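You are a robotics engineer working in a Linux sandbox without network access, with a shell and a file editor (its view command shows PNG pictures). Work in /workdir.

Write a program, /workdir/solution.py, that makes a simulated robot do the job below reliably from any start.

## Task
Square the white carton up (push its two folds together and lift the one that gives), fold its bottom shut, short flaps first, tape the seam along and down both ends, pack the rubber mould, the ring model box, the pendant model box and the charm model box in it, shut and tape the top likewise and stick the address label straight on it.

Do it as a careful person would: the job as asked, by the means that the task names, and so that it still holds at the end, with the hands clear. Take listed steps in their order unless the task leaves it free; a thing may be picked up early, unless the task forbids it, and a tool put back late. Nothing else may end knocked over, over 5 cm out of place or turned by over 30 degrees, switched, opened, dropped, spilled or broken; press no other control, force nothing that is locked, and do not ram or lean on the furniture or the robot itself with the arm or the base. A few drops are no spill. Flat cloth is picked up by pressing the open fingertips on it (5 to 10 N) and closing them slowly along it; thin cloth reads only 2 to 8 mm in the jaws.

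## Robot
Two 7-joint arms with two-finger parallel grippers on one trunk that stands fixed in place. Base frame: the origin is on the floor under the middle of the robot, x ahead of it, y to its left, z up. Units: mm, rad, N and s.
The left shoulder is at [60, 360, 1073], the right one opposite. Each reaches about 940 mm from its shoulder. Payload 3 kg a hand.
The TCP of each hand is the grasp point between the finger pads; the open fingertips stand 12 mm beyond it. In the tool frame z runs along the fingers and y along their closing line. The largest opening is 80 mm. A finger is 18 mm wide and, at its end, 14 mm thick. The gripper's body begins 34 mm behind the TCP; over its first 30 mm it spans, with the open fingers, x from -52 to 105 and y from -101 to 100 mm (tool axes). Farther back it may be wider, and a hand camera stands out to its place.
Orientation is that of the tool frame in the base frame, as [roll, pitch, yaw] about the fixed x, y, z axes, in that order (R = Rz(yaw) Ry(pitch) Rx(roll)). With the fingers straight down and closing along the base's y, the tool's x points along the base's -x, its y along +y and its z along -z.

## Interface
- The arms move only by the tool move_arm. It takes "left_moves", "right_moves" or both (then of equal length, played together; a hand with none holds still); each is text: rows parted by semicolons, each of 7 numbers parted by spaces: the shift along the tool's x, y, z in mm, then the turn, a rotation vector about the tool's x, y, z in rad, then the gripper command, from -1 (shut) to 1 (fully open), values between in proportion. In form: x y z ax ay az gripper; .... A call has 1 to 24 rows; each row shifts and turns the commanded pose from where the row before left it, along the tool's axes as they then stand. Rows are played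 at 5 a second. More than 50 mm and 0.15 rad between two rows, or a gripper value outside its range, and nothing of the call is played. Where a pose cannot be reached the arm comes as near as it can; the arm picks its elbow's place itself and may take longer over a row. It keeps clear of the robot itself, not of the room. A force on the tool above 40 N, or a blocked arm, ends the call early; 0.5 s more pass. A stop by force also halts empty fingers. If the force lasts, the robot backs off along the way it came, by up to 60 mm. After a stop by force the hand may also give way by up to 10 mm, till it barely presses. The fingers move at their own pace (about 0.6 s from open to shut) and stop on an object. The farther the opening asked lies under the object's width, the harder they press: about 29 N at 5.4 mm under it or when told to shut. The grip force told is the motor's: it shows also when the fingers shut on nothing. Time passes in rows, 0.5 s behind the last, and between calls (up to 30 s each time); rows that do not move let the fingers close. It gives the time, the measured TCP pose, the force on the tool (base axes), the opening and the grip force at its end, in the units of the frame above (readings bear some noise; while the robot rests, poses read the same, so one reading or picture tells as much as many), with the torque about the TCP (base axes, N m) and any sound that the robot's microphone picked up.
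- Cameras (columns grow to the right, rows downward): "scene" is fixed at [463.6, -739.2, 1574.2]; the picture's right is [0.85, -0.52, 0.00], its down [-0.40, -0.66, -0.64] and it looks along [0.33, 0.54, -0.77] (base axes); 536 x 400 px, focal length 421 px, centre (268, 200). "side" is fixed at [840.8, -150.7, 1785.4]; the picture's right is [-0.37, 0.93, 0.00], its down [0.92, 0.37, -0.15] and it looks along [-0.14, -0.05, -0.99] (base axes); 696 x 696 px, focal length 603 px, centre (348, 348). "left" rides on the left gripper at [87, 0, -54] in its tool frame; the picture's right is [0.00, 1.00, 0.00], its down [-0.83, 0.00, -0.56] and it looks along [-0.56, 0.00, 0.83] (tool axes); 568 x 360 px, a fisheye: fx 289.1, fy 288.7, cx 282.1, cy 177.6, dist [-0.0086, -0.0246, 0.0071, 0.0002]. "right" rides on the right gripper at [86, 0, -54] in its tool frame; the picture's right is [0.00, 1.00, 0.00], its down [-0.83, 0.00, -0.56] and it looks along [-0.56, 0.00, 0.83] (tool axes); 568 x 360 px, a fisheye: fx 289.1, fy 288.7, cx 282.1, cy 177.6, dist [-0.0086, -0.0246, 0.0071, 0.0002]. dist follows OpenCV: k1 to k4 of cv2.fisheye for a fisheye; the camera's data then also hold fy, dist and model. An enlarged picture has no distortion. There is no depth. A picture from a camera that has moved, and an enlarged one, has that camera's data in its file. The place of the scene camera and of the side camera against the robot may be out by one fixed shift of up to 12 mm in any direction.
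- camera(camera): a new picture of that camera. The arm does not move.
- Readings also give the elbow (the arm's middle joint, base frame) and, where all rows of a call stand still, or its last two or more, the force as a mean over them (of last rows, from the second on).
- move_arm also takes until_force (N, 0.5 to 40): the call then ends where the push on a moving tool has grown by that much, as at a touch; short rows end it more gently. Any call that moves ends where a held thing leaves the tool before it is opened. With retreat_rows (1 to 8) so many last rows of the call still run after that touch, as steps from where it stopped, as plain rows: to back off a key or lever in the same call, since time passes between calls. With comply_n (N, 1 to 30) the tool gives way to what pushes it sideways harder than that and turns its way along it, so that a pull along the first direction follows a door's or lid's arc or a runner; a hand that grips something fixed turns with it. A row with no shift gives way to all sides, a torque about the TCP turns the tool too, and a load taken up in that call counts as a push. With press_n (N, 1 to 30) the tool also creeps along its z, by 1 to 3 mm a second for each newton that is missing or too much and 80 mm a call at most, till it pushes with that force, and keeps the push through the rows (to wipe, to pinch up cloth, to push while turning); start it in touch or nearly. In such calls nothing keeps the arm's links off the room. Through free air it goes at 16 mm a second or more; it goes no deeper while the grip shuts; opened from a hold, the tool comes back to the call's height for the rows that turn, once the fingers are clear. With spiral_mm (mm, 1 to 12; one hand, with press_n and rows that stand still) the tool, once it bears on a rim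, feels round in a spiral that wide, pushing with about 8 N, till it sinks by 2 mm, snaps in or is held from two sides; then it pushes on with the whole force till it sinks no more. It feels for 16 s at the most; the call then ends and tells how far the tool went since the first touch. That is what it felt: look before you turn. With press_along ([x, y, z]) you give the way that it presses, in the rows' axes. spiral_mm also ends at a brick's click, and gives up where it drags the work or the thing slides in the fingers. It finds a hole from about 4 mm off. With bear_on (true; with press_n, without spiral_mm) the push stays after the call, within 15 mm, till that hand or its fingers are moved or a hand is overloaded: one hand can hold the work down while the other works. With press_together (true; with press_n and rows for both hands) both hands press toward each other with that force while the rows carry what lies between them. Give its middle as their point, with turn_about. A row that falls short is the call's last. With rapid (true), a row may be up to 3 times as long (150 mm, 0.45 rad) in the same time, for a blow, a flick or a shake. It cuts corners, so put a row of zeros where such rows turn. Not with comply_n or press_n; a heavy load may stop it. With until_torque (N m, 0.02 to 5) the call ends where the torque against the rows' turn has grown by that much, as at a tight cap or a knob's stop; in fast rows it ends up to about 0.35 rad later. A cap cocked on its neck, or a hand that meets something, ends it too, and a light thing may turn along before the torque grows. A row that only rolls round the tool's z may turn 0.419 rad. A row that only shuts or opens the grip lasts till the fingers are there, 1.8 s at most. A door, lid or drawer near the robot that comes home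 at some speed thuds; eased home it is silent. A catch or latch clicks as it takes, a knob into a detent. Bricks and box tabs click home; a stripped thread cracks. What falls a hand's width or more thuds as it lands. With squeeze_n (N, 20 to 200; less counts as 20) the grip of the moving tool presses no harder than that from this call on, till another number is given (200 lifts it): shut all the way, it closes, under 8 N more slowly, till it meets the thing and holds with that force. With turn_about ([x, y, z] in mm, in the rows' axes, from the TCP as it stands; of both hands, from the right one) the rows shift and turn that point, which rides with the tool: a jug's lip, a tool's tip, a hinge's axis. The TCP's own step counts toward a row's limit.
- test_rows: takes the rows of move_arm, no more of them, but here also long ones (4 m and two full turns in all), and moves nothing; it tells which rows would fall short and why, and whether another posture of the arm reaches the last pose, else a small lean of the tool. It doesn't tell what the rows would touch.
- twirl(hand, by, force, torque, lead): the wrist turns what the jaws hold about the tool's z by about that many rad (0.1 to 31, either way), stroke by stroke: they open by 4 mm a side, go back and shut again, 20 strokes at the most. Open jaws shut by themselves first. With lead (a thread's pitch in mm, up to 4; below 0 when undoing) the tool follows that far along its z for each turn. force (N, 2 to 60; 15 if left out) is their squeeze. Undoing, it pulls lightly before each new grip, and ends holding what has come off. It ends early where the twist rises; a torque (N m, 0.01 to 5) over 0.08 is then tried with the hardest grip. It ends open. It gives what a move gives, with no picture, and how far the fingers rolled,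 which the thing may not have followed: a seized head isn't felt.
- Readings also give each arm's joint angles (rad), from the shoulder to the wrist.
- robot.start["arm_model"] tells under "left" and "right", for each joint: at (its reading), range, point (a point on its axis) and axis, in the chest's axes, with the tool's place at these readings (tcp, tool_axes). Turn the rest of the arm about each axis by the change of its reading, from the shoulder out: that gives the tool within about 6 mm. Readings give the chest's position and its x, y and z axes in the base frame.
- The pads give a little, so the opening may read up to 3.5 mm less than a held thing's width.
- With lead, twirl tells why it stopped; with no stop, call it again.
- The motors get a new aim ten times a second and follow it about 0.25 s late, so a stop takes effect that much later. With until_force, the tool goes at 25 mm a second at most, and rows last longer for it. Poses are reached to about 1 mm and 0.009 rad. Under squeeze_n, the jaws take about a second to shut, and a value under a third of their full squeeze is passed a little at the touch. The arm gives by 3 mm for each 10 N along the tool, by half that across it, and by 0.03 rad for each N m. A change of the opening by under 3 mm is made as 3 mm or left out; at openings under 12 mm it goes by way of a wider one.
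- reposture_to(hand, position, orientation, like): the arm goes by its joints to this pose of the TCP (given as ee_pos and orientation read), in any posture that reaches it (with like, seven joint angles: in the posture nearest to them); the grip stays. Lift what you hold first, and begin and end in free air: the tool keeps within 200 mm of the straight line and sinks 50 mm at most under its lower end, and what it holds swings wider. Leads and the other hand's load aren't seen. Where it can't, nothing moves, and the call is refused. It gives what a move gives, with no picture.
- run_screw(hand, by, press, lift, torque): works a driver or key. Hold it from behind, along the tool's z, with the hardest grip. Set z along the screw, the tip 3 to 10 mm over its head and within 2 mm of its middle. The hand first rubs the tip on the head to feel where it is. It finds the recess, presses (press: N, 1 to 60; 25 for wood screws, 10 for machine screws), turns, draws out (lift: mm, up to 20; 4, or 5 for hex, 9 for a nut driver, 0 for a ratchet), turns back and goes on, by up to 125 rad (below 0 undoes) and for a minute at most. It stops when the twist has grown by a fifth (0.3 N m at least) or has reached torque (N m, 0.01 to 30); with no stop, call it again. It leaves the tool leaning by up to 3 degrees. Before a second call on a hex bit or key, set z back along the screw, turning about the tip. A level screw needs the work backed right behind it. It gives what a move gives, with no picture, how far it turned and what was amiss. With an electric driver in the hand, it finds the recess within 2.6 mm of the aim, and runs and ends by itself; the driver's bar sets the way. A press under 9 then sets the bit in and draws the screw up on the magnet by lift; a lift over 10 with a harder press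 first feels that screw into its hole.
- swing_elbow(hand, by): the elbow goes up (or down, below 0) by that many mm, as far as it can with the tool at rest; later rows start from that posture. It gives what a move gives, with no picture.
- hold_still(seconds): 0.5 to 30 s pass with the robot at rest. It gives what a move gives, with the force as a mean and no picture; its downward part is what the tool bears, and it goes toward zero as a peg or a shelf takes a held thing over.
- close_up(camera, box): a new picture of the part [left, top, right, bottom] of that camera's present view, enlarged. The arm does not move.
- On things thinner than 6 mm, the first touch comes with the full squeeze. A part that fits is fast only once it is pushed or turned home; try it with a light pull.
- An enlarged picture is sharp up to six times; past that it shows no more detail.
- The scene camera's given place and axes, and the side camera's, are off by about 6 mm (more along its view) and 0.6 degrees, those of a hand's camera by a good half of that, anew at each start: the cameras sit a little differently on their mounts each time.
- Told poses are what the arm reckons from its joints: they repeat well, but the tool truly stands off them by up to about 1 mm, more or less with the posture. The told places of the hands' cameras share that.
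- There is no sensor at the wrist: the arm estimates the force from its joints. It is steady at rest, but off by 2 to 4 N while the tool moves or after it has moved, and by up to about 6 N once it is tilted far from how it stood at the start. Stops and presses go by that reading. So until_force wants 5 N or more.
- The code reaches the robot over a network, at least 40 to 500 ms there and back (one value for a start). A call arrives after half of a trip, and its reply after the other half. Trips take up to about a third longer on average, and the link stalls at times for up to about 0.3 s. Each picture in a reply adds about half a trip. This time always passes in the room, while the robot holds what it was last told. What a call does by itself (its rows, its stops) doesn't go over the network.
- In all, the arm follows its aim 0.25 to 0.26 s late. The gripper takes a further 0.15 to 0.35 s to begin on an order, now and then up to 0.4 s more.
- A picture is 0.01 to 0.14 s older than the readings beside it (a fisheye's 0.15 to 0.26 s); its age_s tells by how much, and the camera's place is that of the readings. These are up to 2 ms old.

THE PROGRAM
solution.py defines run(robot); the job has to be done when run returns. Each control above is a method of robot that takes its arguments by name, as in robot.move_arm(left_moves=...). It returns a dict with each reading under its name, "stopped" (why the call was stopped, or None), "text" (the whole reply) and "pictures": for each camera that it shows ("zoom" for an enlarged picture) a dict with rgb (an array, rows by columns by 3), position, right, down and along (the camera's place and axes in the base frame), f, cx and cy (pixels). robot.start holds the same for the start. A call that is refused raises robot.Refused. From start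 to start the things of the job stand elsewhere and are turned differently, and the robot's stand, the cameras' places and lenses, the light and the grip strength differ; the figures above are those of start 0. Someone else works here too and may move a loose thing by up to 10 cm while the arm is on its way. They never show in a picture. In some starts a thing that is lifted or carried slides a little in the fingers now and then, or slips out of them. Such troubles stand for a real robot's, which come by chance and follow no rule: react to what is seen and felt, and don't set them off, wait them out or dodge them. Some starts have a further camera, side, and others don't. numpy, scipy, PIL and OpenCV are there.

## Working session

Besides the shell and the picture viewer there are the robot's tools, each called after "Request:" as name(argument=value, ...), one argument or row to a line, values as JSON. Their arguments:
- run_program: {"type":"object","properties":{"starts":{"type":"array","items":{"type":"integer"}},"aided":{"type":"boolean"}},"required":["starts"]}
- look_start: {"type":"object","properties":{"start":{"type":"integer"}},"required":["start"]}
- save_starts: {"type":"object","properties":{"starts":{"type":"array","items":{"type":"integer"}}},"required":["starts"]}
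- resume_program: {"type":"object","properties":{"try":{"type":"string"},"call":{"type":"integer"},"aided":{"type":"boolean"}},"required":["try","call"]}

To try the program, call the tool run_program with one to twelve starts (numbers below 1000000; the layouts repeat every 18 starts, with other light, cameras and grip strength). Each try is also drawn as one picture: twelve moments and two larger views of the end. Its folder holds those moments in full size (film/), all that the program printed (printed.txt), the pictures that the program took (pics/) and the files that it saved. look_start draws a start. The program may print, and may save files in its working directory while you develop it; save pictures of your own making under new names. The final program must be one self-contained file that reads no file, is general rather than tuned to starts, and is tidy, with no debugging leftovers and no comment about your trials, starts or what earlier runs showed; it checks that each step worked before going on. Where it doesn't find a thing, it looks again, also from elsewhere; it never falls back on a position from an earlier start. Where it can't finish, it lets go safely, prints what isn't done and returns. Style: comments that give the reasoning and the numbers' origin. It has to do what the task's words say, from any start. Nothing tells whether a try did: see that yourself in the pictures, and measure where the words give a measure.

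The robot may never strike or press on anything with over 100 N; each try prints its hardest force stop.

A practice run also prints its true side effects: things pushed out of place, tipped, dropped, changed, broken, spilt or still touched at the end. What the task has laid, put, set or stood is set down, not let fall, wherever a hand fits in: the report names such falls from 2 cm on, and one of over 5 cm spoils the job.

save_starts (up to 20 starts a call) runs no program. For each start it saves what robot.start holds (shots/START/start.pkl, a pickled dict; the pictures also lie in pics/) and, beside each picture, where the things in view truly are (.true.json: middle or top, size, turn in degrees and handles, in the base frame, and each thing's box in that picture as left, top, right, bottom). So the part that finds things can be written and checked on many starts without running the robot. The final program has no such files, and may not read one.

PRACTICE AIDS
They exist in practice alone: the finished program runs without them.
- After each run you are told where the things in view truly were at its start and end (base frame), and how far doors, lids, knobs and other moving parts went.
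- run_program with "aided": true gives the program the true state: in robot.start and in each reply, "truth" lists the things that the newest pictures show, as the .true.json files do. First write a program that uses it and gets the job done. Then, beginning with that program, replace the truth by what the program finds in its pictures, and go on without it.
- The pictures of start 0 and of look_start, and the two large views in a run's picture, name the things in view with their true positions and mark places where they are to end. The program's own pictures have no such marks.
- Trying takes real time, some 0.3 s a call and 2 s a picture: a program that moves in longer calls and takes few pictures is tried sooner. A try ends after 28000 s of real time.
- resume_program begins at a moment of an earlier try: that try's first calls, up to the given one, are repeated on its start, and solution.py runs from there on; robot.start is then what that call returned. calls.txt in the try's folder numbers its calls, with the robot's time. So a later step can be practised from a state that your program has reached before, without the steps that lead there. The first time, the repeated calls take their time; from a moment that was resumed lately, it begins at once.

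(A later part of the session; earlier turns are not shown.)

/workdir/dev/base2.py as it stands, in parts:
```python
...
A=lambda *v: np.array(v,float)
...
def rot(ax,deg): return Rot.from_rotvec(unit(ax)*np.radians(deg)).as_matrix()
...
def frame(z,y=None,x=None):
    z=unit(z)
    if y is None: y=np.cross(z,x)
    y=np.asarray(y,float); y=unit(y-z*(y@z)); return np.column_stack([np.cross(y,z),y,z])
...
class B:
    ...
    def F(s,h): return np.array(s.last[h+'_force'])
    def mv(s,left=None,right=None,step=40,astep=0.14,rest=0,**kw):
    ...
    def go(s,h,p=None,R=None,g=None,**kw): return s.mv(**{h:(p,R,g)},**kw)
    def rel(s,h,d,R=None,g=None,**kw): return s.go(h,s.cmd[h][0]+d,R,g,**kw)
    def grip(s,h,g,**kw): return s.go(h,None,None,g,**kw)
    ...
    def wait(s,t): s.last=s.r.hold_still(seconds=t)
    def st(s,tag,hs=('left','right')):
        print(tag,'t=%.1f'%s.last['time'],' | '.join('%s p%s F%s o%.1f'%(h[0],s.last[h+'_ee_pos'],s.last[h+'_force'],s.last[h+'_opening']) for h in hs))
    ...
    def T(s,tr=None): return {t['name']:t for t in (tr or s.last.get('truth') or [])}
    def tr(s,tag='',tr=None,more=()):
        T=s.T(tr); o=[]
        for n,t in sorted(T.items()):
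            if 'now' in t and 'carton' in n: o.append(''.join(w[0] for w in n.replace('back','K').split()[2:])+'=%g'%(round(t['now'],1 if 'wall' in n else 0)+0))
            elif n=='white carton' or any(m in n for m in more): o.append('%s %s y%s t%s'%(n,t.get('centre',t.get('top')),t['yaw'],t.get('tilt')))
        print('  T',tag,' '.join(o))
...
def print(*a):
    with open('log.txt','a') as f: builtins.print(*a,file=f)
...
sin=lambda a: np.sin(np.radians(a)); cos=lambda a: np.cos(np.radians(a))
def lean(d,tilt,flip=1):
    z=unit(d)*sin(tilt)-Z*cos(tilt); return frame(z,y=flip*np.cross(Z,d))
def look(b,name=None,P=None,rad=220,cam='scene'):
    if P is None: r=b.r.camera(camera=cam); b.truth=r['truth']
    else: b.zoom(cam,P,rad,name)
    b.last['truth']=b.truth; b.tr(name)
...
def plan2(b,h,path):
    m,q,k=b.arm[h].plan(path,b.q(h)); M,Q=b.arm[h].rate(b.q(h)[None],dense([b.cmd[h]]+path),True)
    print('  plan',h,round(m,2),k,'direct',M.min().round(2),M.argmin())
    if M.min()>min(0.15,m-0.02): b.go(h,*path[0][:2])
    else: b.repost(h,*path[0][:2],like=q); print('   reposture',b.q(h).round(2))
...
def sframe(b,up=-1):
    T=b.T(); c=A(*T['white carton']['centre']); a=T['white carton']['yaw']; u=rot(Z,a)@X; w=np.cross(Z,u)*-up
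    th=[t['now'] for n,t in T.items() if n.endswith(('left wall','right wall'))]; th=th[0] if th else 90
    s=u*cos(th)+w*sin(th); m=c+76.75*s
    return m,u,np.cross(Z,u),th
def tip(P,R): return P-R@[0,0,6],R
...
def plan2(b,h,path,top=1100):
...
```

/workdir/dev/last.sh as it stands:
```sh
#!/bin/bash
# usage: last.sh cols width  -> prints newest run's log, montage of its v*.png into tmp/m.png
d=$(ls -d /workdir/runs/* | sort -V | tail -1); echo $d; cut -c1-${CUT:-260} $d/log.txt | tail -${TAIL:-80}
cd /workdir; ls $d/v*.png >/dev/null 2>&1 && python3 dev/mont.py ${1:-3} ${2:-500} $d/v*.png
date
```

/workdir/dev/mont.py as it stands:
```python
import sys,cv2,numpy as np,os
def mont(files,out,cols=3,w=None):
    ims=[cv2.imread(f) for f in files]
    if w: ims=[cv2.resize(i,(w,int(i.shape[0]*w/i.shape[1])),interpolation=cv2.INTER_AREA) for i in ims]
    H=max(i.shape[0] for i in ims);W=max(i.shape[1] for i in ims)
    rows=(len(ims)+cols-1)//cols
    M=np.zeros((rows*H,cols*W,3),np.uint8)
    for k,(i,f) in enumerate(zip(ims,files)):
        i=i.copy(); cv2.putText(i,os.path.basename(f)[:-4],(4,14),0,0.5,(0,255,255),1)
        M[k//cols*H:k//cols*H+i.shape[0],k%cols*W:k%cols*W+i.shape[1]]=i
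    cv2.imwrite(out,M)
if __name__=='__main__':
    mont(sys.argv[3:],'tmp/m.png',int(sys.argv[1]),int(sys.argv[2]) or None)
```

View /workdir/tmp/m.png

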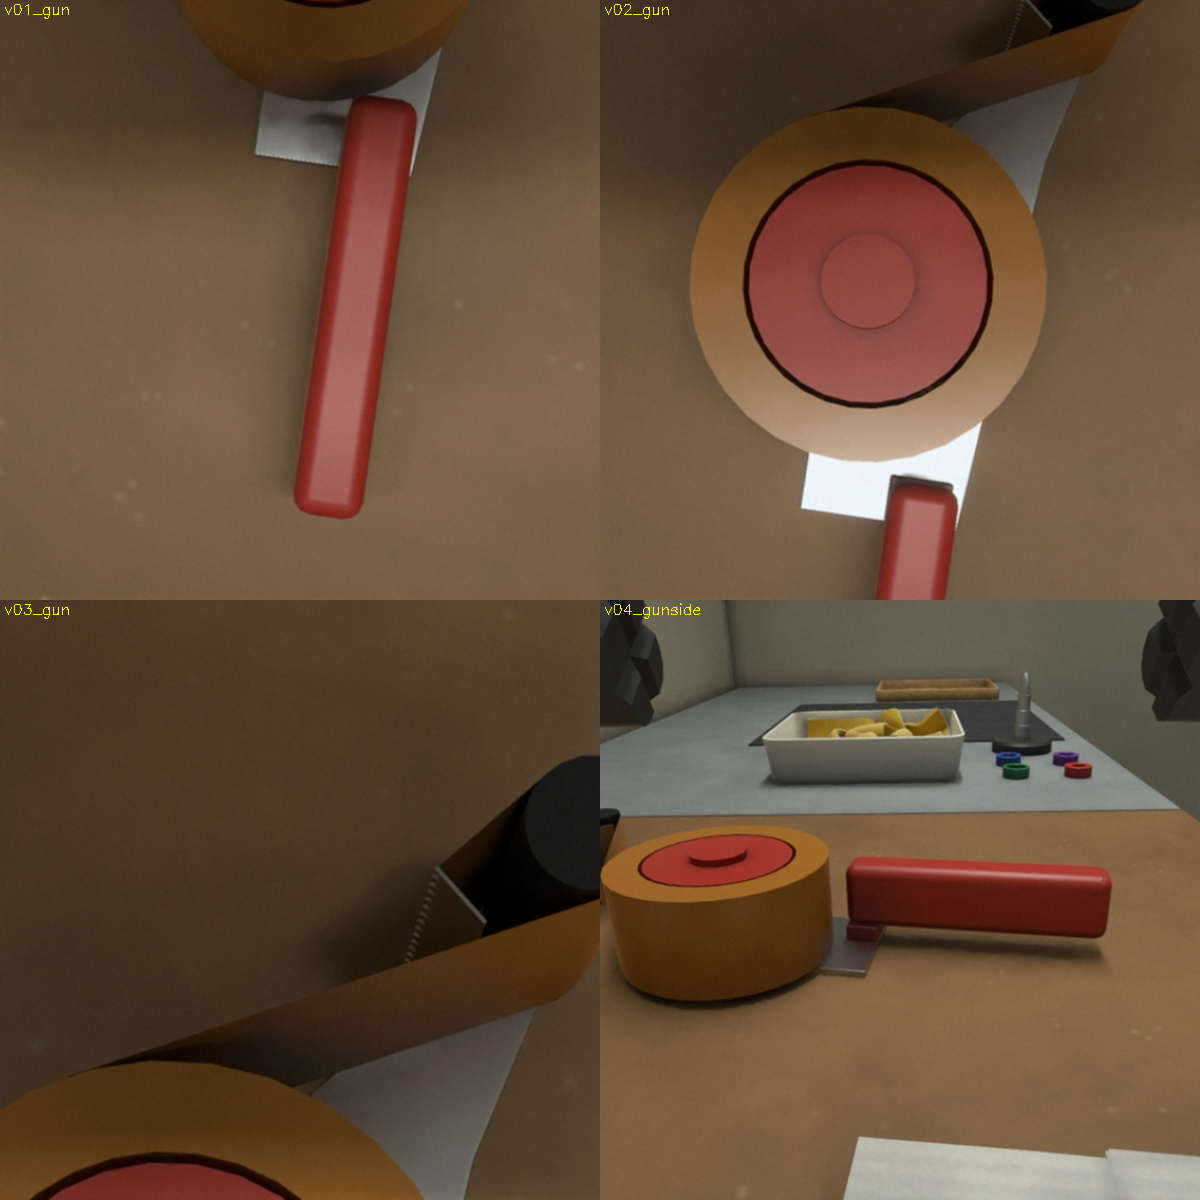

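```bash
cd /workdir; python3 dev/mont.py 3 460 runs/003_start0/{gun_top,nose_top,nose_f,leaf0,leaf1,leaf2}.png
```

```text
(no output)
```

View /workdir/tmp/m.png

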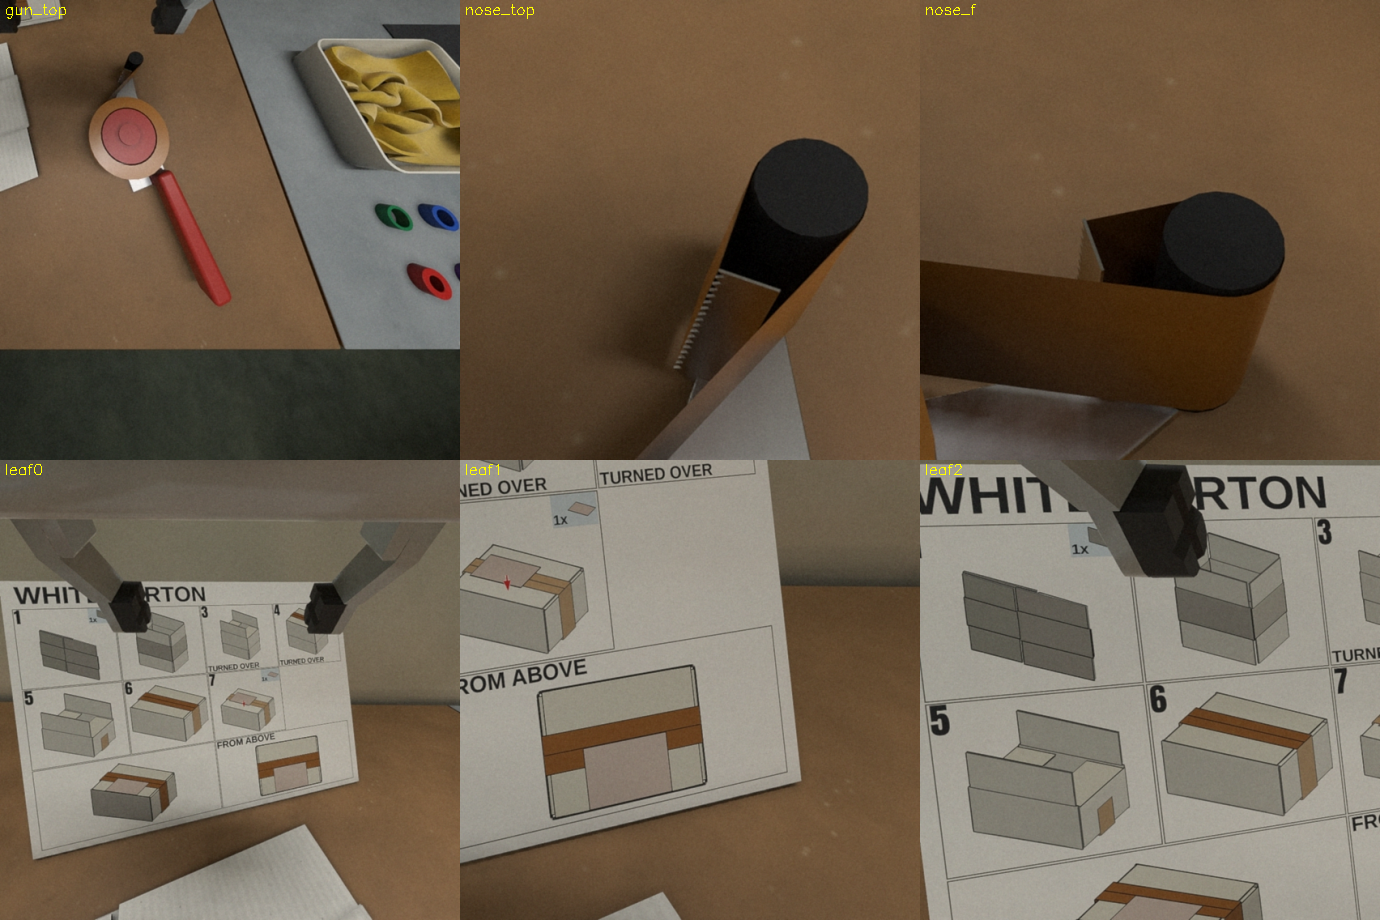

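```bash
cd /workdir; awk '/^def run/,0' runs/019_start13/solution.py; cat runs/019_start13/log.txt | cut -c1-200 | head -40; cat tmp/k2.py; cat runs/019_start13/printed.txt | head
```

```text
def run(robot):
    b=B(robot)
    G=A(680,-521,769); Rg=rot(Z,-9); gx,gy,gz=Rg.T; a=0; c=A(541,-111,740); u=rot(Z,-96)@X; v=np.cross(Z,u)
    R=frame(gx*np.sin(np.radians(a))-gz*np.cos(np.radians(a)),y=gy); p=G+Rg@[141.5-182,-19.5,0]
    t=rot(Z,140)@X; P0=c+225*u+90*v; gp=lambda s,z,el: gunpose(P0+t*s+Z*z,t,el,a,1,182)
    b.to('right',[(p+120*Z,R),(p,R),(p+250*Z,R),gp(0,120,0),gp(0,25,0),gp(120,25,0),gp(150,100,-60)]); b.go('right',p,R,60)
    b.grip('right',0); b.st('grip',['right'])
    b.rel('right',250*Z,step=20); b.wait(1); b.st('lift',['right']); b.snap('right','held'); b.tr('',b.truth,['gun'])
    b.go('right',*gp(0,120,0)); b.wait(1); b.st('over',['right']); print(b.q('right'))
    b.go('left',c-80*u+160*Z,rot(v,-33)@frame(-Z,x=-u),80); b.rel('left',-110*Z); b.rel('left',-60*Z,until_force=8); b.rel('left',-5*Z); b.st('hold')
    b.go('right',*gp(0,45,0)); b.go('right',*gp(0,0,0),until_force=8); b.st('touch',['right']); b.rel('right',-4*Z); b.st('press',['right']); b.snap('left','touch'); b.tr('',b.truth,['gun','tape'])
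    for i in range(4):
        b.rel('right',t*25,step=10); b.st('roll',['right'])
    b.zoom('left',c+150*u+30*Z,150,'rolled'); print([x for x in b.truth if 'tape' in x['name']])
    for i in range(3):
        b.rel('right',t*10+15*Z,step=10); b.st('up',['right'])
    b.zoom('left',c+150*u+30*Z,150,'up'); b.snap('scene','up'); b.zoom('side',c+150*u+30*Z,200,'up'); print([x for x in b.truth if 'tape' in x['name']])
  plan right -0.0 3 [-1.06  0.57  0.81  1.99 -0.57  0.82  0.23]
   got [-1.03  0.56  0.78  1.99 -0.55  0.82  0.22] 3.0s 
grip t=5.8 r p[637.8, -533.7, 768.6] F[-1.5, 1.5, -0.6] M[-0.27, -0.49, -0.19] o22.0
lift t=10.6 r p[635.5, -533.6, 1018.7] F[-0.5, 0.3, -3.8] M[-0.05, 0.27, -0.14] o22.0
  T  red tape gun [678.0, -523.0, 1019.0] y-9.0 t0 white carton [541.0, -111.0, 742.0] y-96.0 t0 Kbf=0 Ktf=0 Kw=178 lbf=0 rbf=0 rtf=0 rw=2
over t=16.9 r p[629.9, -364.0, 1041.5] F[-0.6, -0.2, -4.5] M[0.44, -0.05, 0.14] o22.0
[-1.609  0.62   1.4    2.347  1.6    0.831  0.515]
   STOP stopped in row 2 (left hand): the force on the tool changed by as much as was asked; the c
hold t=24.5 l p[550.1, -31.3, 763.4] F[-0.6, 3.4, 13.4] M[-0.04, 0.3, -0.01] o80.0 | r p[629.6, -364.0, 1041.6] F[-0.3, -0.2, -4.9] M[0.48, 0.0, -0.05] o22.0
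   STOP stopped in row 2 (right hand): the force on the tool changed by as much as was asked; the 
touch t=27.6 r p[630.1, -364.6, 946.5] F[-0.2, -0.7, -1.1] M[0.38, 0.09, 0.09] o22.0
press t=28.4 r p[630.5, -364.6, 945.0] F[-0.4, -1.2, 4.2] M[0.4, 0.21, 0.15] o22.0
  T  red tape gun [643.0, -376.0, 904.0] y83.0 t90 white carton [542.0, -112.0, 743.0] y-96.0 t1 Ktf=0 Kw=178 fbf=0 ftf=0 lbf=0 ltf=0 lw=2 rtf=0
roll t=29.9 r p[611.0, -348.1, 945.2] F[3.3, -0.9, 5.4] M[0.47, 0.13, 0.32] o22.0
roll t=31.2 r p[592.4, -332.2, 945.2] F[1.5, -1.6, 7.5] M[0.54, 0.18, 0.21] o22.0
roll t=32.4 r p[573.9, -316.1, 945.4] F[-0.1, -2.0, 8.5] M[0.63, 0.17, 0.01] o22.0
roll t=33.7 r p[554.2, -299.5, 945.7] F[1.3, -1.2, 9.7] M[0.55, 0.19, 0.2] o22.0
[{'name': 'red tape gun', 'centre': [567.0, -311.0, 905.0], 'size': [307.0, 125.0, 58.0], 'yaw': 82.0, 'tilt': 90, 'foot_top_z': [751.0, 1059.0], 'handles': [[554.0, -301.0, 999.0]]}]
up t=35.0 r p[546.3, -293.9, 956.4] F[-0.3, -0.4, -4.2] M[0.49, 0.04, 0.05] o22.0
up t=36.0 r p[538.7, -287.4, 971.8] F[-0.7, -0.7, -4.1] M[0.38, 0.0, 0.05] o22.0
up t=37.1 r p[531.0, -280.3, 986.8] F[-0.7, 0.0, -4.6] M[0.38, -0.07, 0.09] o22.0
[{'name': 'red tape gun', 'centre': [544.0, -292.0, 947.0], 'size': [307.0, 125.0, 58.0], 'yaw': 41.0, 'tilt': 90, 'foot_top_z': [793.0, 1100.0], 'handles': [[530.0, -281.0, 1040.0]]}]
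import sys; sys.path.insert(0,'dev')
from base2 import *
from builtins import print
arm=Arm(ARM,'right')
t0=time.time()
C=[(x,y) for y in(-350,-200,-50) for x in(480,580,680)]
print('     ',*['%8s'%('%d,%d'%c) for c in C])
for a in(20,):
  for flip in(-1,):
    for yaw in list(range(0,211,15))+[300,315,330,345]:
        o=[]
        for c in C:
            t=rot(Z,yaw)@X; c=A(*c,840)
            path=[gunpose(c+t*s+Z*z,t,el,a,flip,182) for s,z,el in((-150,50,30),(-117,-45,30),(-117,12,25),(105,12,-20),(117,-40,-50),(117,-75,-50),(117,-75,-25),(170,20,-25))]
            m,q,k=arm.plan(path,n=100); o.append('%5.2f(%s)'%(m,k) if m>-0.3 else '    .   ')
        print('%5d'%yaw,*o)
print(time.time()-t0)
```

```bash
cd /workdir; cat > dev/e1.py <<'E'
def ang(b,name): return b.T()['white carton '+name]['now']
def run(robot):
    b=B(robot); look(b); m,u,w,th=sframe(b); print(m,u,th)
    H=m+44.5*Z
    b.rel('left',-60*u); b.rel('left',-100*u+300*Z)
    R=lean(-w,25,-1); d=u
    def hand(a,r=62,off=10): return tip(H-105*d-15*w+r*(Z*cos(a)+d*sin(a))+off*(Z*sin(a)-d*cos(a)),R)
    b.rel('right',80*Z); b.go('right',hand(29,62,16)[0]+80*Z,R); b.go('right',*hand(25,62,18))
    for a0,a1 in((30,60),(60,90),(90,110)):
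        b.mv(right=[hand(k,62,np.interp(k,[50,90],[16,10])) for k in range(a0,a1+1,5)],step=8); b.st(a1,['right']); b.tr()
    b.rel('right',150*Z); look(b,'short',H)
    b.go('right',A(450,-520,1150),lean(X,0))
    H=m+48*Z
    R=frame(-Z,x=-u)
    def edge(d,a,r): return H-75*d-30*u+r*(Z*cos(a)+d*sin(a))+12*Z+(2*sin(a))*Z,R
    plan2(b,'left',[edge(w,0,110),edge(w,90,70),edge(-w,0,100)])
    for d in(w,-w):
        b.go('left',*edge(d,-3,110),0); b.go('left',*edge(d,-3,85)); b.go('left',*edge(d,-3,60),until_force=6); b.st('touch',['left'])
        for a0,a1 in((0,20),(20,45),(45,70),(70,90),(90,98)):
            b.mv(left=[edge(d,k,np.interp(k,[0,60],[71,72])) for k in np.linspace(a0,a1,5)],step=8); b.st(a1,['left']); b.tr()
        b.mv(left=[edge(d,k,72) for k in range(90,20,-10)]); b.rel('left',40*Z); look(b,'long',H)
    b.go('left',H-30*u+110*Z,R,60)
    for z in(60,40,25,17,14):
        b.go('left',H-30*u+z*Z,step=8); b.st(z,['left']); b.tr()
    look(b,'shut',H)
E
cat dev/base2.py dev/e1.py > solution.py
```

```text
(no output)
```

Request:
resume_program(
  try="027_start13",
  call=67,
  aided=true,
)

```text
start 13: the program ran to its end; ended at 195 s after 45 calls; force stops 6, the hardest at 50 N; side effects: pc carton left bottom is still touched; pc carton front bottom is still touched; picture: runs/028_start13/film.png
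truly, at the start (base frame, mm): white carton middle [541.0, -111.0, 742.0], turned -96.0 degrees; rubber mould middle [510.0, 80.0, 750.0], turned 19.0 degrees; white carton inside top [500.0, -107.0, 818.0], turned -96.0 degrees; ring model box middle [417.0, 76.0, 758.0], turned 2.0 degrees; pendant model box middle [506.0, 281.0, 755.0], turned 59.0 degrees; charm model box middle [623.0, 258.0, 755.0], turned -105.0 degrees; address label middle [719.0, 113.0, 815.0], turned -61.0 degrees; white carton left wall middle [544.0, -81.0, 748.0], turned to 2.0 degrees (shut 90.0, open 0.0); white carton back wall middle [526.0, -261.0, 751.0], turned to 178.0 degrees (shut 90.0, open 0.0); white carton front top flap middle [627.0, -120.0, 742.0], turned to 0.0 degrees (shut 90.0, open 0.0); white carton left top flap middle [626.0, -90.0, 748.0], turned to 0.0 degrees (shut 90.0, open 0.0); white carton back top flap middle [612.0, -269.0, 751.0], turned to 0.0 degrees (shut 90.0, open 0.0); white carton front bottom flap middle [456.0, -103.0, 742.0], turned to 0.0 degrees (shut 90.0, open 0.0); white carton left bottom flap middle [462.0, -73.0, 748.0], turned to 0.0 degrees (shut 90.0, open 0.0); white carton back bottom flap middle [440.0, -252.0, 751.0], turned to 0.0 degrees (shut 90.0, open 0.0); white carton right wall middle [523.0, -291.0, 744.0], turned to 2.0 degrees (shut 90.0, open 0.0)
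truly, at the end (base frame, mm): white carton middle [521.0, -240.0, 860.0], turned -86.0 degrees; rubber mould middle [510.0, 80.0, 750.0], turned 19.0 degrees; white carton inside top [596.0, -235.0, 904.0], turned -86.0 degrees; ring model box middle [417.0, 76.0, 758.0], turned 2.0 degrees; pendant model box middle [506.0, 281.0, 755.0], turned 59.0 degrees; charm model box middle [623.0, 258.0, 755.0], turned -105.0 degrees; address label middle [719.0, 113.0, 815.0], turned -61.0 degrees; white carton front bottom flap middle [511.0, -241.0, 945.0], turned to -11.3 degrees (shut 90.0, open 0.0); white carton left bottom flap middle [590.0, -169.0, 920.0], turned to 68.0 degrees (shut 90.0, open 0.0); white carton left wall middle [591.0, -134.0, 862.0], turned to 86.1 degrees (shut 90.0, open 0.0); white carton right bottom flap middle [603.0, -311.0, 918.0], turned to 71.3 degrees (shut 90.0, open 0.0); white carton back bottom flap middle [675.0, -240.0, 950.0], turned to -4.4 degrees (shut 90.0, open 0.0); white carton back wall middle [675.0, -241.0, 864.0], turned to 93.9 degrees (shut 90.0, open 0.0); white carton front top flap middle [509.0, -241.0, 776.0], turned to -21.7 degrees (shut 90.0, open 0.0); white carton left top flap middle [593.0, -132.0, 779.0], turned to -1.9 degrees (shut 90.0, open 0.0); white carton right wall middle [604.0, -347.0, 862.0], turned to 86.1 degrees (shut 90.0, open 0.0)
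truly, parts that move: white carton left wall turns from 90 (shut) to 0 (open) degrees: 2 at the start, 2 to 87.7 on the way, 86.1 at the end; white carton back wall turns from 90 (shut) to 0 (open) degrees: 178 at the start, 92.3 to 178 on the way, 93.9 at the end; white carton front top flap turns from 90 (shut) to 0 (open) degrees: 0 at the start, -22.3 to 7.2 on the way, -21.7 at the end; white carton left top flap turns from 90 (shut) to 0 (open) degrees: 0 at the start, -2.5 to 0 on the way, -1.9 at the end; white carton back top flap turns from 90 (shut) to 0 (open) degrees: 0 at the start, 0 to 5.4 on the way, 5.4 at the end; white carton front bottom flap turns from 90 (shut) to 0 (open) degrees: 0 at the start, -11.3 to 17.1 on the way, -11.3 at the end; white carton left bottom flap turns from 90 (shut) to 0 (open) degrees: 0 at the start, 0 to 122.5 on the way, 68 at the end; white carton back bottom flap turns from 90 (shut) to 0 (open) degrees: 0 at the start, -7.3 to 0 on the way, -4.4 at the end
```

```bash
cd /workdir; CUT=160 dev/last.sh 4 350
```

```text
/workdir/runs/028_start13
  T None white carton [449.0, -218.0, 864.0] y-90.0 t90 Kbf=-4 Kw=92.7 fbf=-2 ftf=0 lbf=29 ltf=-1 lw=87.3 rbf=85 rw=87.3
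[ 525.6647979  -221.61542009  864.        ] [ 0. -1.  0.] 87.3
60 t=144.6 r p[512.0, -162.5, 958.2] F[0.3, 2.1, 2.9] o0.0
  T  white carton [450.0, -230.0, 864.0] y-90.0 t90 Kbf=-4 Kw=92.7 fbf=-2 ftf=1 lbf=56 ltf=-1 lw=87.3 rbf=85 rw=87.3
90 t=146.7 r p[512.4, -178.1, 926.1] F[-1.2, 2.1, 5.4] o0.0
  T  white carton [451.0, -235.0, 864.0] y-90.0 t90 Kbf=-4 Kw=92.6 fbf=-2 ftf=1 lbf=89 ltf=-1 lw=87.4 rbf=72 rw=87.4
110 t=148.3 r p[513.2, -178.3, 904.5] F[-1.1, 2.0, 5.1] o0.0
  T  white carton [451.0, -236.0, 864.0] y-90.0 t90 Kbf=-4 Ktf=0 Kw=93 fbf=-2 ftf=0 lbf=122 ltf=-1 lw=87 rbf=72
  T short white carton [450.0, -234.0, 864.0] y-90.0 t90 Kbf=-4 Kw=92.6 fbf=-2 ftf=0 lbf=91 ltf=-1 lw=87.4 rbf=72 rw=87.4
  plan left 0.24 9 direct -3.17 6
   reposture [ 0.22  0.73  1.27  1.13 -0.7   1.71 -0.29]
   STOP stopped in row 1 (left hand): the force on the tool changed by as much as was asked; the c
touch t=163.0 l p[446.7, -191.6, 1000.5] F[1.2, 1.1, 1.4] o0.0
20 t=164.6 l p[474.6, -191.8, 997.4] F[-2.2, 2.7, 11.6] o0.0
  T  white carton [456.0, -234.0, 864.0] y-90.0 t90 Kbf=-4 Kw=92.6 fbf=16 ftf=-4 lbf=91 ltf=-1 lw=87.4 rbf=72 rw=87.4
45 t=166.3 l p[498.3, -193.3, 993.0] F[-8.7, 7.0, 31.6] o0.0
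  T  white carton [478.0, -235.0, 860.0] y-90.0 t90 Kbf=-4 Kw=92.7 fbf=17 ftf=-20 lbf=91 ltf=-2 lw=87.3 rbf=72 rw=87.2
   STOP stopped in row 4 (left hand): the force on the tool passed its limit at 50 N (the readings
70 t=167.7 l p[503.4, -195.6, 998.3] F[1.5, -0.3, 11.9] o2.0
  T  white carton [493.0, -238.0, 863.0] y-91.0 t90 Kbf=-4 Kw=92.4 fbf=11 ftf=-8 lbf=87 ltf=-1 lw=87.6 rbf=72 rw=87.6
   STOP stopped in row 4 (left hand): the force on the tool passed its limit at 50 N (the readings
90 t=169.1 l p[510.9, -196.4, 998.6] F[0.6, -0.4, 6.6] o0.0
  T  white carton [513.0, -238.0, 864.0] y-94.0 t90 Kbf=-4 Kw=92.6 fbf=4 ftf=-7 lbf=87 ltf=-1 lw=87.4 rbf=72 rw=87.4
   STOP stopped in row 5 (left hand): the force on the tool passed its limit at 47 N (the readings
98 t=171.0 l p[516.9, -197.4, 998.1] F[0.6, -1.1, 9.0] o0.0
  T  white carton [522.0, -239.0, 862.0] y-94.0 t89 Kbf=-4 Kw=92.4 fbf=3 ftf=-14 lbf=84 ltf=-2 lw=87.6 rbf=72 rw=87.6
   STOP stopped in row 2 (left hand): the force on the tool passed its limit at 43 N (the readings
   OFF left [ 0.2  0.8 -3.8] 0.005
  T long white carton [522.0, -239.0, 864.0] y-94.0 t90 Kbf=-4 Kw=92.3 fbf=4 ftf=-7 lbf=83 ltf=-1 lw=87.7 rbf=72 rw=87.7
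touch t=176.8 l p[603.3, -192.2, 983.9] F[0.2, -0.8, 1.2] o0.0
20 t=178.7 l p[576.3, -192.4, 991.9] F[1.3, -0.6, -1.3] o0.0
  T  white carton [522.0, -239.0, 864.0] y-94.0 t90 Kbf=-4 Kw=92.3 fbf=4 ftf=-7 lbf=83 ltf=-1 lw=87.7 rbf=72 rw=87.7
45 t=180.3 l p[549.3, -192.0, 976.2] F[2.3, 0.2, 1.5] o0.0
  T  white carton [520.0, -239.0, 864.0] y-94.0 t90 Kbf=-4 Kw=92.3 fbf=3 ftf=-6 lbf=83 ltf=-1 lw=87.7 rbf=72 rw=87.7
70 t=182.0 l p[532.1, -192.5, 953.4] F[2.5, -2.1, 6.6] o0.0
  T  white carton [503.0, -239.0, 864.0] y-86.0 t90 Kbf=-4 Kw=92.3 fbf=3 ftf=-7 lbf=83 ltf=-1 lw=87.7 rbf=71 rw=87.7
90 t=183.6 l p[528.5, -194.5, 947.8] F[-0.7, 4.4, 39.4] o0.0
  T  white carton [520.0, -239.0, 860.0] y-86.0 t88 Kbf=-4 Kw=93.9 fbf=-10 ftf=-22 lbf=68 ltf=-2 lw=86.1 rbf=71 rw=86.1
   STOP stopped in row 3 (left hand): the force on the tool passed its limit at 45 N (the readings
98 t=184.9 l p[528.3, -195.3, 952.8] F[1.6, 1.6, 11.3] o0.0
  T  white carton [503.0, -240.0, 863.0] y-86.0 t89 Kbf=-4 Kw=93.6 fbf=-2 ftf=-8 lbf=66 ltf=-1 lw=86.4 rbf=71 rw=86.4
   STOP stopped in row 2 (left hand): the force on the tool passed its limit at 46 N (the readings
   OFF left [-0.6 -0.3 -5.1] 0.006
  T long white carton [506.0, -240.0, 863.0] y-86.0 t90 Kbf=-4 Kw=93.7 fbf=-2 ftf=-8 lbf=65 ltf=-1 lw=86.3 rbf=71 rw=86.3
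60 t=190.4 l p[525.0, -191.8, 972.8] F[0.0, -0.6, 0.4] o60.0
  T  white carton [506.0, -240.0, 863.0] y-86.0 t90 Kbf=-4 Kw=93.7 fbf=-2 ftf=-8 lbf=65 ltf=-1 lw=86.3 rbf=71 rw=86.3
40 t=191.7 l p[525.4, -191.6, 953.6] F[1.8, -0.3, 1.9] o60.0
  T  white carton [506.0, -240.0, 863.0] y-86.0 t90 Kbf=-4 Kw=93.7 fbf=-2 ftf=-8 lbf=65 ltf=-1 lw=86.3 rbf=71 rw=86.3
25 t=192.7 l p[526.0, -192.2, 948.2] F[2.1, 2.2, 20.9] o60.2
  T  white carton [521.0, -239.0, 860.0] y-86.0 t88 Kbf=-4 Kw=93.9 fbf=-10 ftf=-22 lbf=68 ltf=-1 lw=86.1 rbf=71 rw=86.1
17 t=193.7 l p[525.2, -193.0, 947.9] F[-0.3, 7.2, 34.8] o60.2
  T  white carton [521.0, -240.0, 860.0] y-86.0 t89 Kbf=-4 Kw=93.9 fbf=-11 ftf=-22 lbf=68 ltf=-2 lw=86.1 rbf=71 rw=86.1
14 t=194.6 l p[525.1, -193.1, 947.8] F[-0.7, 6.6, 38.5] o60.2
  T  white carton [521.0, -240.0, 860.0] y-86.0 t89 Kbf=-4 Kw=93.9 fbf=-11 ftf=-22 lbf=68 ltf=-2 lw=86.1 rbf=71 rw=86.1
  T shut white carton [521.0, -240.0, 860.0] y-86.0 t89 Kbf=-4 Kw=93.9 fbf=-11 ftf=-22 lbf=68 ltf=-2 lw=86.1 rbf=71 rw=86.1
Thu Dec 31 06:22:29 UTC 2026
```

View /workdir/tmp/m.png

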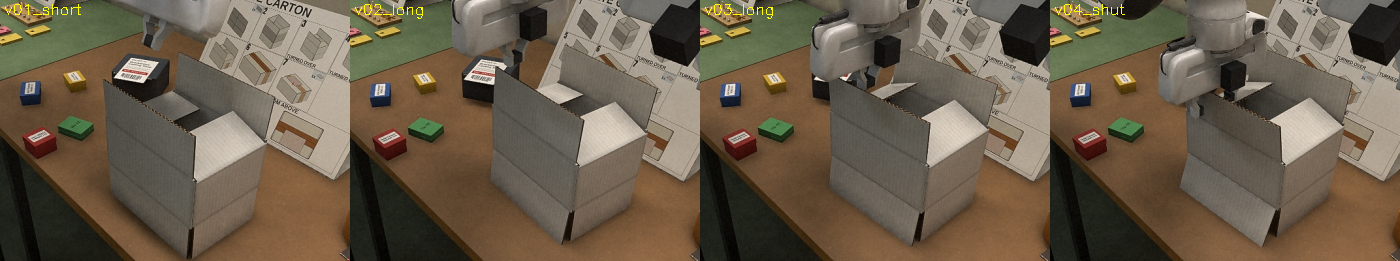

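```bash
cd /workdir; sed -n 68,82p runs/028*/calls.txt; cat > dev/e1.py <<'E'
def ang(b,name): return b.T()['white carton '+name]['now']
def run(robot):
    b=B(robot); look(b); m,u,w,th=sframe(b); print(m,u,th)
    R=lean(-w,22,-1)
    for r,deep in((38,22),(30,27)):
      for d in(-u,u):
        m,u,w,th=sframe(b); H=m+44.5*Z
        P=H-105*d-15*w+(r+14)*d
        b.go('right',*tip(P+70*Z,R)); 
        for z in(5,-10,-deep,-deep-4):
            b.go('right',*tip(P+(z+8)*Z+d*min(0,z)*0.3,R),step=8); b.st(z,['right']); b.tr()
            if b.F('right')[2]>18: break
        b.go('right',*tip(P+70*Z,R),step=15); b.tr('rel')
      look(b,'rel',H)
    b.wait(30); b.tr('30 s')
E
cat dev/base2.py dev/e1.py > solution.py
```

```text
68 135.3 s camera
69 136.4 s move_arm
70 138.7 s move_arm
71 139.8 s move_arm
72 141.4 s move_arm
73 142.5 s move_arm
74 144.6 s move_arm
75 146.7 s move_arm
76 148.3 s move_arm
77 149.8 s move_arm
78 149.9 s camera
79 150.2 s close_up
80 153.0 s move_arm
81 153.9 s move_arm
82 157.7 s reposture_to
```

Request:
resume_program(
  try="028_start13",
  call=77,
  aided=true,
)

```text
start 13: the program ran to its end; ended at 216 s after 28 calls; force stops 0; side effects: none; picture: runs/029_start13/film.png
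truly, at the start (base frame, mm): white carton middle [541.0, -111.0, 742.0], turned -96.0 degrees; rubber mould middle [510.0, 80.0, 750.0], turned 19.0 degrees; white carton inside top [500.0, -107.0, 818.0], turned -96.0 degrees; ring model box middle [417.0, 76.0, 758.0], turned 2.0 degrees; pendant model box middle [506.0, 281.0, 755.0], turned 59.0 degrees; charm model box middle [623.0, 258.0, 755.0], turned -105.0 degrees; address label middle [719.0, 113.0, 815.0], turned -61.0 degrees; white carton left wall middle [544.0, -81.0, 748.0], turned to 2.0 degrees (shut 90.0, open 0.0); white carton back wall middle [526.0, -261.0, 751.0], turned to 178.0 degrees (shut 90.0, open 0.0); white carton front top flap middle [627.0, -120.0, 742.0], turned to 0.0 degrees (shut 90.0, open 0.0); white carton left top flap middle [626.0, -90.0, 748.0], turned to 0.0 degrees (shut 90.0, open 0.0); white carton back top flap middle [612.0, -269.0, 751.0], turned to 0.0 degrees (shut 90.0, open 0.0); white carton front bottom flap middle [456.0, -103.0, 742.0], turned to 0.0 degrees (shut 90.0, open 0.0); white carton left bottom flap middle [462.0, -73.0, 748.0], turned to 0.0 degrees (shut 90.0, open 0.0); white carton back bottom flap middle [440.0, -252.0, 751.0], turned to 0.0 degrees (shut 90.0, open 0.0); white carton right wall middle [523.0, -291.0, 744.0], turned to 2.0 degrees (shut 90.0, open 0.0)
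truly, at the end (base frame, mm): white carton middle [458.0, -227.0, 864.0], turned -95.0 degrees; rubber mould middle [510.0, 80.0, 750.0], turned 19.0 degrees; white carton inside top [534.0, -234.0, 906.0], turned -95.0 degrees; ring model box middle [417.0, 76.0, 758.0], turned 2.0 degrees; pendant model box middle [506.0, 281.0, 755.0], turned 59.0 degrees; charm model box middle [623.0, 258.0, 755.0], turned -105.0 degrees; address label middle [719.0, 113.0, 815.0], turned -61.0 degrees; white carton left bottom flap middle [539.0, -168.0, 910.0], turned to 87.0 degrees (shut 90.0, open 0.0); white carton front bottom flap middle [459.0, -227.0, 950.0], turned to 1.3 degrees (shut 90.0, open 0.0); white carton back bottom flap middle [613.0, -247.0, 950.0], turned to -4.5 degrees (shut 90.0, open 0.0); white carton left wall middle [544.0, -130.0, 864.0], turned to 87.4 degrees (shut 90.0, open 0.0); white carton right bottom flap middle [529.0, -307.0, 918.0], turned to 75.4 degrees (shut 90.0, open 0.0); white carton back wall middle [610.0, -247.0, 864.0], turned to 92.6 degrees (shut 90.0, open 0.0); white carton right wall middle [524.0, -343.0, 864.0], turned to 87.4 degrees (shut 90.0, open 0.0); white carton left top flap middle [544.0, -130.0, 782.0], turned to -0.9 degrees (shut 90.0, open 0.0); white carton front top flap middle [458.0, -227.0, 778.0], turned to 0.3 degrees (shut 90.0, open 0.0)
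truly, parts that move: white carton left wall turns from 90 (shut) to 0 (open) degrees: 2 at the start, 2 to 87.5 on the way, 87.4 at the end; white carton back wall turns from 90 (shut) to 0 (open) degrees: 178 at the start, 92.5 to 178 on the way, 92.6 at the end; white carton front top flap turns from 90 (shut) to 0 (open) degrees: 0 at the start, -0.3 to 0.9 on the way, 0.3 at the end; white carton left top flap turns from 90 (shut) to 0 (open) degrees: 0 at the start, -0.9 to 0 on the way, -0.9 at the end; white carton back top flap turns from 90 (shut) to 0 (open) degrees: 0 at the start, 0 to 1.5 on the way, 1.5 at the end; white carton front bottom flap turns from 90 (shut) to 0 (open) degrees: 0 at the start, -1.5 to 2 on the way, 1.3 at the end; white carton left bottom flap turns from 90 (shut) to 0 (open) degrees: 0 at the start, 0 to 126.4 on the way, 87 at the end; white carton back bottom flap turns from 90 (shut) to 0 (open) degrees: 0 at the start, -4.5 to 0 on the way, -4.5 at the end
```

```bash
cd /workdir; CUT=160 dev/last.sh 4 400
```

```text
/workdir/runs/029_start13
  T None white carton [450.0, -234.0, 864.0] y-90.0 t90 Kbf=-4 Kw=92.6 fbf=-2 ftf=0 lbf=91 ltf=-1 lw=87.4 rbf=72 rw=87.4
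[ 526.67099123 -237.48160934  864.        ] [ 0. -1.  0.] 87.4
5 t=153.7 r p[513.7, -290.6, 927.3] F[0.6, 1.0, 2.8] o0.0
  T  white carton [451.0, -235.0, 864.0] y-91.0 t90 Kbf=-4 Kw=92.6 fbf=-1 ftf=0 lbf=62 lw=87.4 rbf=88 rtf=0 rw=87.4
-10 t=154.8 r p[513.9, -293.1, 913.6] F[1.0, 1.0, 5.5] o0.0
  T  white carton [452.0, -236.0, 864.0] y-91.0 t90 Kbf=-4 Kw=92.7 fbf=-1 ftf=0 lbf=66 lw=87.3 rbf=105 rtf=0 rw=87.3
-22 t=155.8 r p[513.6, -296.1, 904.1] F[-0.8, 1.4, 11.5] o0.0
  T  white carton [451.0, -236.0, 864.0] y-91.0 t90 Kbf=-4 Ktf=0 Kw=92.8 fbf=-1 ftf=0 lbf=75 rbf=118 rtf=0 rw=87.2
-26 t=156.7 r p[514.2, -296.9, 902.4] F[-1.1, 4.9, 17.7] o0.0
  T  white carton [452.0, -236.0, 864.0] y-91.0 t90 Kbf=-4 Ktf=1 Kw=92.7 fbf=0 ftf=0 lbf=77 rbf=121 rtf=0 rw=87.3
  T rel white carton [451.0, -239.0, 864.0] y-92.0 t90 Kbf=-4 Kw=92.6 fbf=0 ftf=0 lbf=62 lw=87.4 rbf=101 rtf=0 rw=87.4
5 t=162.1 r p[514.4, -192.1, 927.6] F[-2.4, -0.1, 1.7] o0.0
  T  white carton [451.0, -229.0, 864.0] y-92.0 t90 Kbf=-4 Kw=92.6 fbf=0 ftf=0 lbf=88 ltf=-1 lw=87.4 rbf=72 rw=87.4
-10 t=163.1 r p[514.7, -188.4, 912.4] F[-0.5, 0.4, 3.1] o0.0
  T  white carton [451.0, -226.0, 864.0] y-93.0 t90 Kbf=-4 Kw=92.6 fbf=0 ftf=0 lbf=104 ltf=-1 lw=87.4 rbf=72 rw=87.4
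-22 t=164.2 r p[514.6, -185.9, 904.1] F[-0.4, -1.6, 10.4] o0.0
  T  white carton [451.0, -226.0, 864.0] y-93.0 t90 Kbf=-4 Kw=92.8 fbf=0 ftf=1 lbf=113 ltf=-1 lw=87.2 rbf=75 rw=87.2
-26 t=165.0 r p[515.8, -184.9, 902.1] F[-1.8, -4.2, 17.6] o0.0
  T  white carton [452.0, -226.0, 864.0] y-93.0 t90 Kbf=-4 Kw=92.8 fbf=0 ftf=0 lbf=115 ltf=-1 lw=87.2 rbf=77 rw=87.2
  T rel white carton [453.0, -224.0, 864.0] y-93.0 t90 Kbf=-4 Kw=92.6 fbf=1 ftf=0 lbf=86 ltf=-1 lw=87.4 rbf=72 rw=87.4
  T rel white carton [453.0, -224.0, 864.0] y-93.0 t90 Kbf=-4 Kw=92.6 fbf=1 ftf=0 lbf=86 ltf=-1 lw=87.4 rbf=72 rw=87.4
5 t=170.8 r p[514.3, -291.6, 927.3] F[-1.4, 0.5, 1.6] o0.0
  T  white carton [453.0, -225.0, 864.0] y-93.0 t90 Kbf=-4 Kw=92.6 fbf=1 ftf=0 lbf=86 lw=87.4 rbf=88 rtf=0 rw=87.4
-10 t=171.8 r p[514.6, -294.6, 913.3] F[-2.1, 1.0, 2.9] o0.0
  T  white carton [453.0, -227.0, 864.0] y-93.0 t90 Kbf=-4 Ktf=1 Kw=92.6 fbf=1 ftf=0 lbf=86 rbf=109 rtf=0 rw=87.4
-27 t=173.1 r p[515.0, -298.2, 901.8] F[-0.1, 2.9, 17.6] o0.0
  T  white carton [454.0, -227.0, 864.0] y-93.0 t90 Kbf=-4 Ktf=1 Kw=92.5 fbf=1 ftf=0 lbf=86 rbf=129 rtf=0 rw=87.5
-31 t=173.9 r p[515.5, -298.8, 899.7] F[-1.6, 4.6, 25.1] o0.0
  T  white carton [454.0, -227.0, 864.0] y-93.0 t90 Kbf=-4 Ktf=2 Kw=92.5 fbf=2 ftf=0 lbf=86 rbf=132 rtf=0 rw=87.5
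  T rel white carton [455.0, -232.0, 864.0] y-95.0 t90 Kbf=-4 Kw=92.5 fbf=1 ftf=0 lbf=81 lw=87.5 rbf=76 rtf=0 rw=87.5
5 t=180.3 r p[521.3, -180.3, 926.8] F[-0.2, 0.0, 2.6] o0.0
  T  white carton [455.0, -231.0, 864.0] y-95.0 t90 Kbf=-4 Kw=92.6 fbf=1 ftf=0 lbf=88 ltf=-1 lw=87.4 rbf=76 rw=87.4
-10 t=181.3 r p[521.8, -178.3, 913.6] F[-0.3, -0.8, 5.3] o0.0
  T  white carton [456.0, -229.0, 864.0] y-96.0 t90 Kbf=-4 Kw=92.7 fbf=1 ftf=0 lbf=108 ltf=-1 lw=87.3 rbf=75 rw=87.3
-27 t=182.6 r p[523.4, -173.6, 902.4] F[-2.7, -4.6, 19.6] o0.0
  T  white carton [457.0, -229.0, 864.0] y-95.0 t90 Kbf=-4 Ktf=2 Kw=93.2 fbf=2 ftf=0 lbf=126 ltf=-1 lw=86.8 rbf=75
  T rel white carton [458.0, -227.0, 864.0] y-95.0 t90 Kbf=-4 Kw=92.6 fbf=1 ftf=0 lbf=87 ltf=-1 lw=87.4 rbf=75 rw=87.4
  T rel white carton [458.0, -227.0, 864.0] y-95.0 t90 Kbf=-4 Kw=92.6 fbf=1 ftf=0 lbf=87 ltf=-1 lw=87.4 rbf=75 rw=87.4
  T 30 s white carton [458.0, -227.0, 864.0] y-95.0 t90 Kbf=-4 Kw=92.6 fbf=1 ftf=0 lbf=87 ltf=-1 lw=87.4 rbf=75 rw=87.4
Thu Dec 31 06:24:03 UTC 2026
```

View /workdir/shots/13/pics/000_side.png

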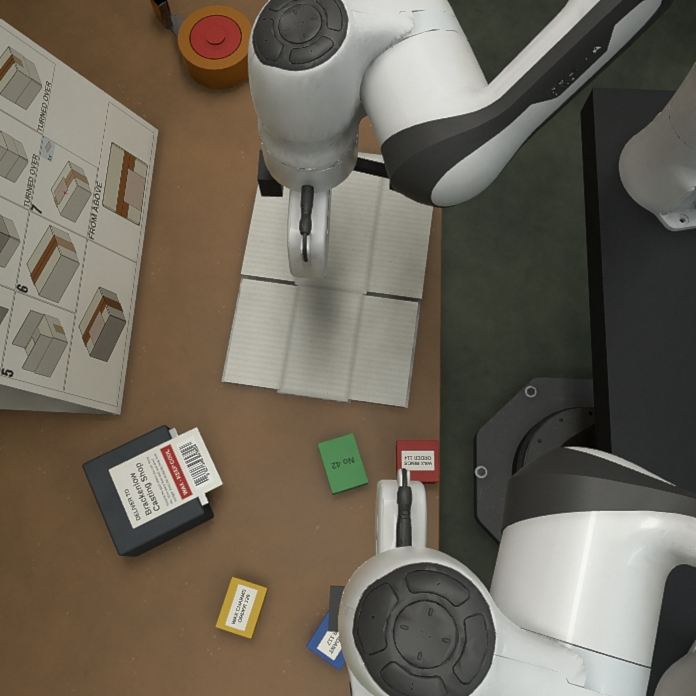

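```bash
cd /workdir; cat tmp/ortho.py
```

```text
import sys; sys.path.insert(0,'dev')
from base0 import *
import pickle
ims=[]
for s in range(18):
    d=pickle.load(open(f'shots/{s}/start.pkl','rb'))
    k=3.0
    xs=np.arange(1150,250,-k); ys=np.arange(500,-950,-k)
    X,Y=np.meshgrid(xs,ys,indexing='ij'); P=np.stack([X,Y,X*0+742],-1)
    out=np.zeros(X.shape+(3,),np.uint8)
    for c in ['scene','side','left','right']:
        p=d['pictures'][c]; uv=proj(p,P).astype(np.float32)
        im=cv2.remap(p['rgb'],uv[...,0],uv[...,1],cv2.INTER_LINEAR)
        H,W=p['rgb'].shape[:2]
        ok=(uv[...,0]>0)&(uv[...,0]<W-1)&(uv[...,1]>0)&(uv[...,1]<H-1)
        if c in('left','right'): ok&=(uv[...,1]<245)&(np.hypot(uv[...,0]-284,uv[...,1]-180)<280)
        if c=='right': ok&=Y<-50
        if c=='left': ok&=Y>-50
        out[ok]=im[ok]
    out=out[:,:,::-1].copy()
    for x in range(300,1150,100):
        for y in range(-900,500,100): cv2.circle(out,(int((500-y)/k),int((1150-x)/k)),2 if (y==0 or x==500) else 1,(0,255,255) if (y==0 or x==500) else (255,255,0),-1)
    cv2.putText(out,str(s),(5,22),0,0.8,(0,255,255),2)
    ims.append(out)
cv2.imwrite('tmp/m.png',np.vstack([np.hstack(ims[i*3:i*3+3]) for i in range(6)]))
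```

```bash
cd /workdir; cat >> dev/base2.py <<'E'
def ang(b,name): return b.T()['white carton '+name]['now']
E
cat > dev/e1.py <<'E'
def run(robot):
    b=B(robot); look(b); m,u,w,th=sframe(b); print(m,u,th)
    b.go('right',A(430,-480,1150),lean(X,0))
    p=m+80*w+108*Z; R=frame(-Z,x=-u); m2=A(545,-230,864)
    path=[(m+(m2-m)*k+rot(Z,70*k)@(p-m)+3*Z*(0<k<1),rot(Z,70*k)@R) for k in np.linspace(0,1,8)]
    plan2(b,'left',[(p+60*Z,R)]+path); b.go('left',p,R,40); b.grip('left',0,squeeze_n=20); b.st('pinch',['left']); b.tr()
    b.mv(left=path,step=15); b.tr('turned'); b.grip('left',40); b.rel('left',80*Z+100*Y); look(b); m,u,w,th=sframe(b); print(m,u,th)
    H=m+44.5*Z
    R=lean(w,20,-1); P=H+5*w
    plan2(b,'right',[tip(P+110*Z,R),tip(P,R)]); b.grip('right',80); look(b,'pre',H)
    b.go('right',*tip(P+8*Z,R),step=10); b.st('hold',['right']); b.tr()
    H=m+48*Z; d=-w; R=lean(d,75,1)
    def hand(a,r=50,off=10): return tip(H-75*d-45*u+r*(Z*cos(a)+d*sin(a))+off*(Z*sin(a)-d*cos(a)),R)
    plan2(b,'left',[hand(0,50,80),hand(40)]); b.grip('left',0); b.go('left',*hand(-10))
    for a0,a1 in((0,15),(15,30),(30,40)):
        b.mv(left=[hand(k) for k in range(a0,a1+1,5)],step=8); b.st(a1); b.tr()
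    look(b,'two',H)
    b.rel('right',-10*w+120*Z,step=10); b.rel('right',-250*w+100*Z); b.tr('out'); look(b,'out',H)
    for a0,a1 in((40,60),(60,80)):
        b.mv(left=[(lambda p:(p[0],lean(d,75-(k-40),1)))(hand(k,50+(k-40)*0.2)) for k in range(a0,a1+1,5)],step=8); b.st(a1,['left']); b.tr()
    look(b,'long',H)
E
cat dev/base2.py dev/e1.py > solution.py; tail -1 runs/029*/calls.txt
```

```text
105 216.1 s hold_still
```

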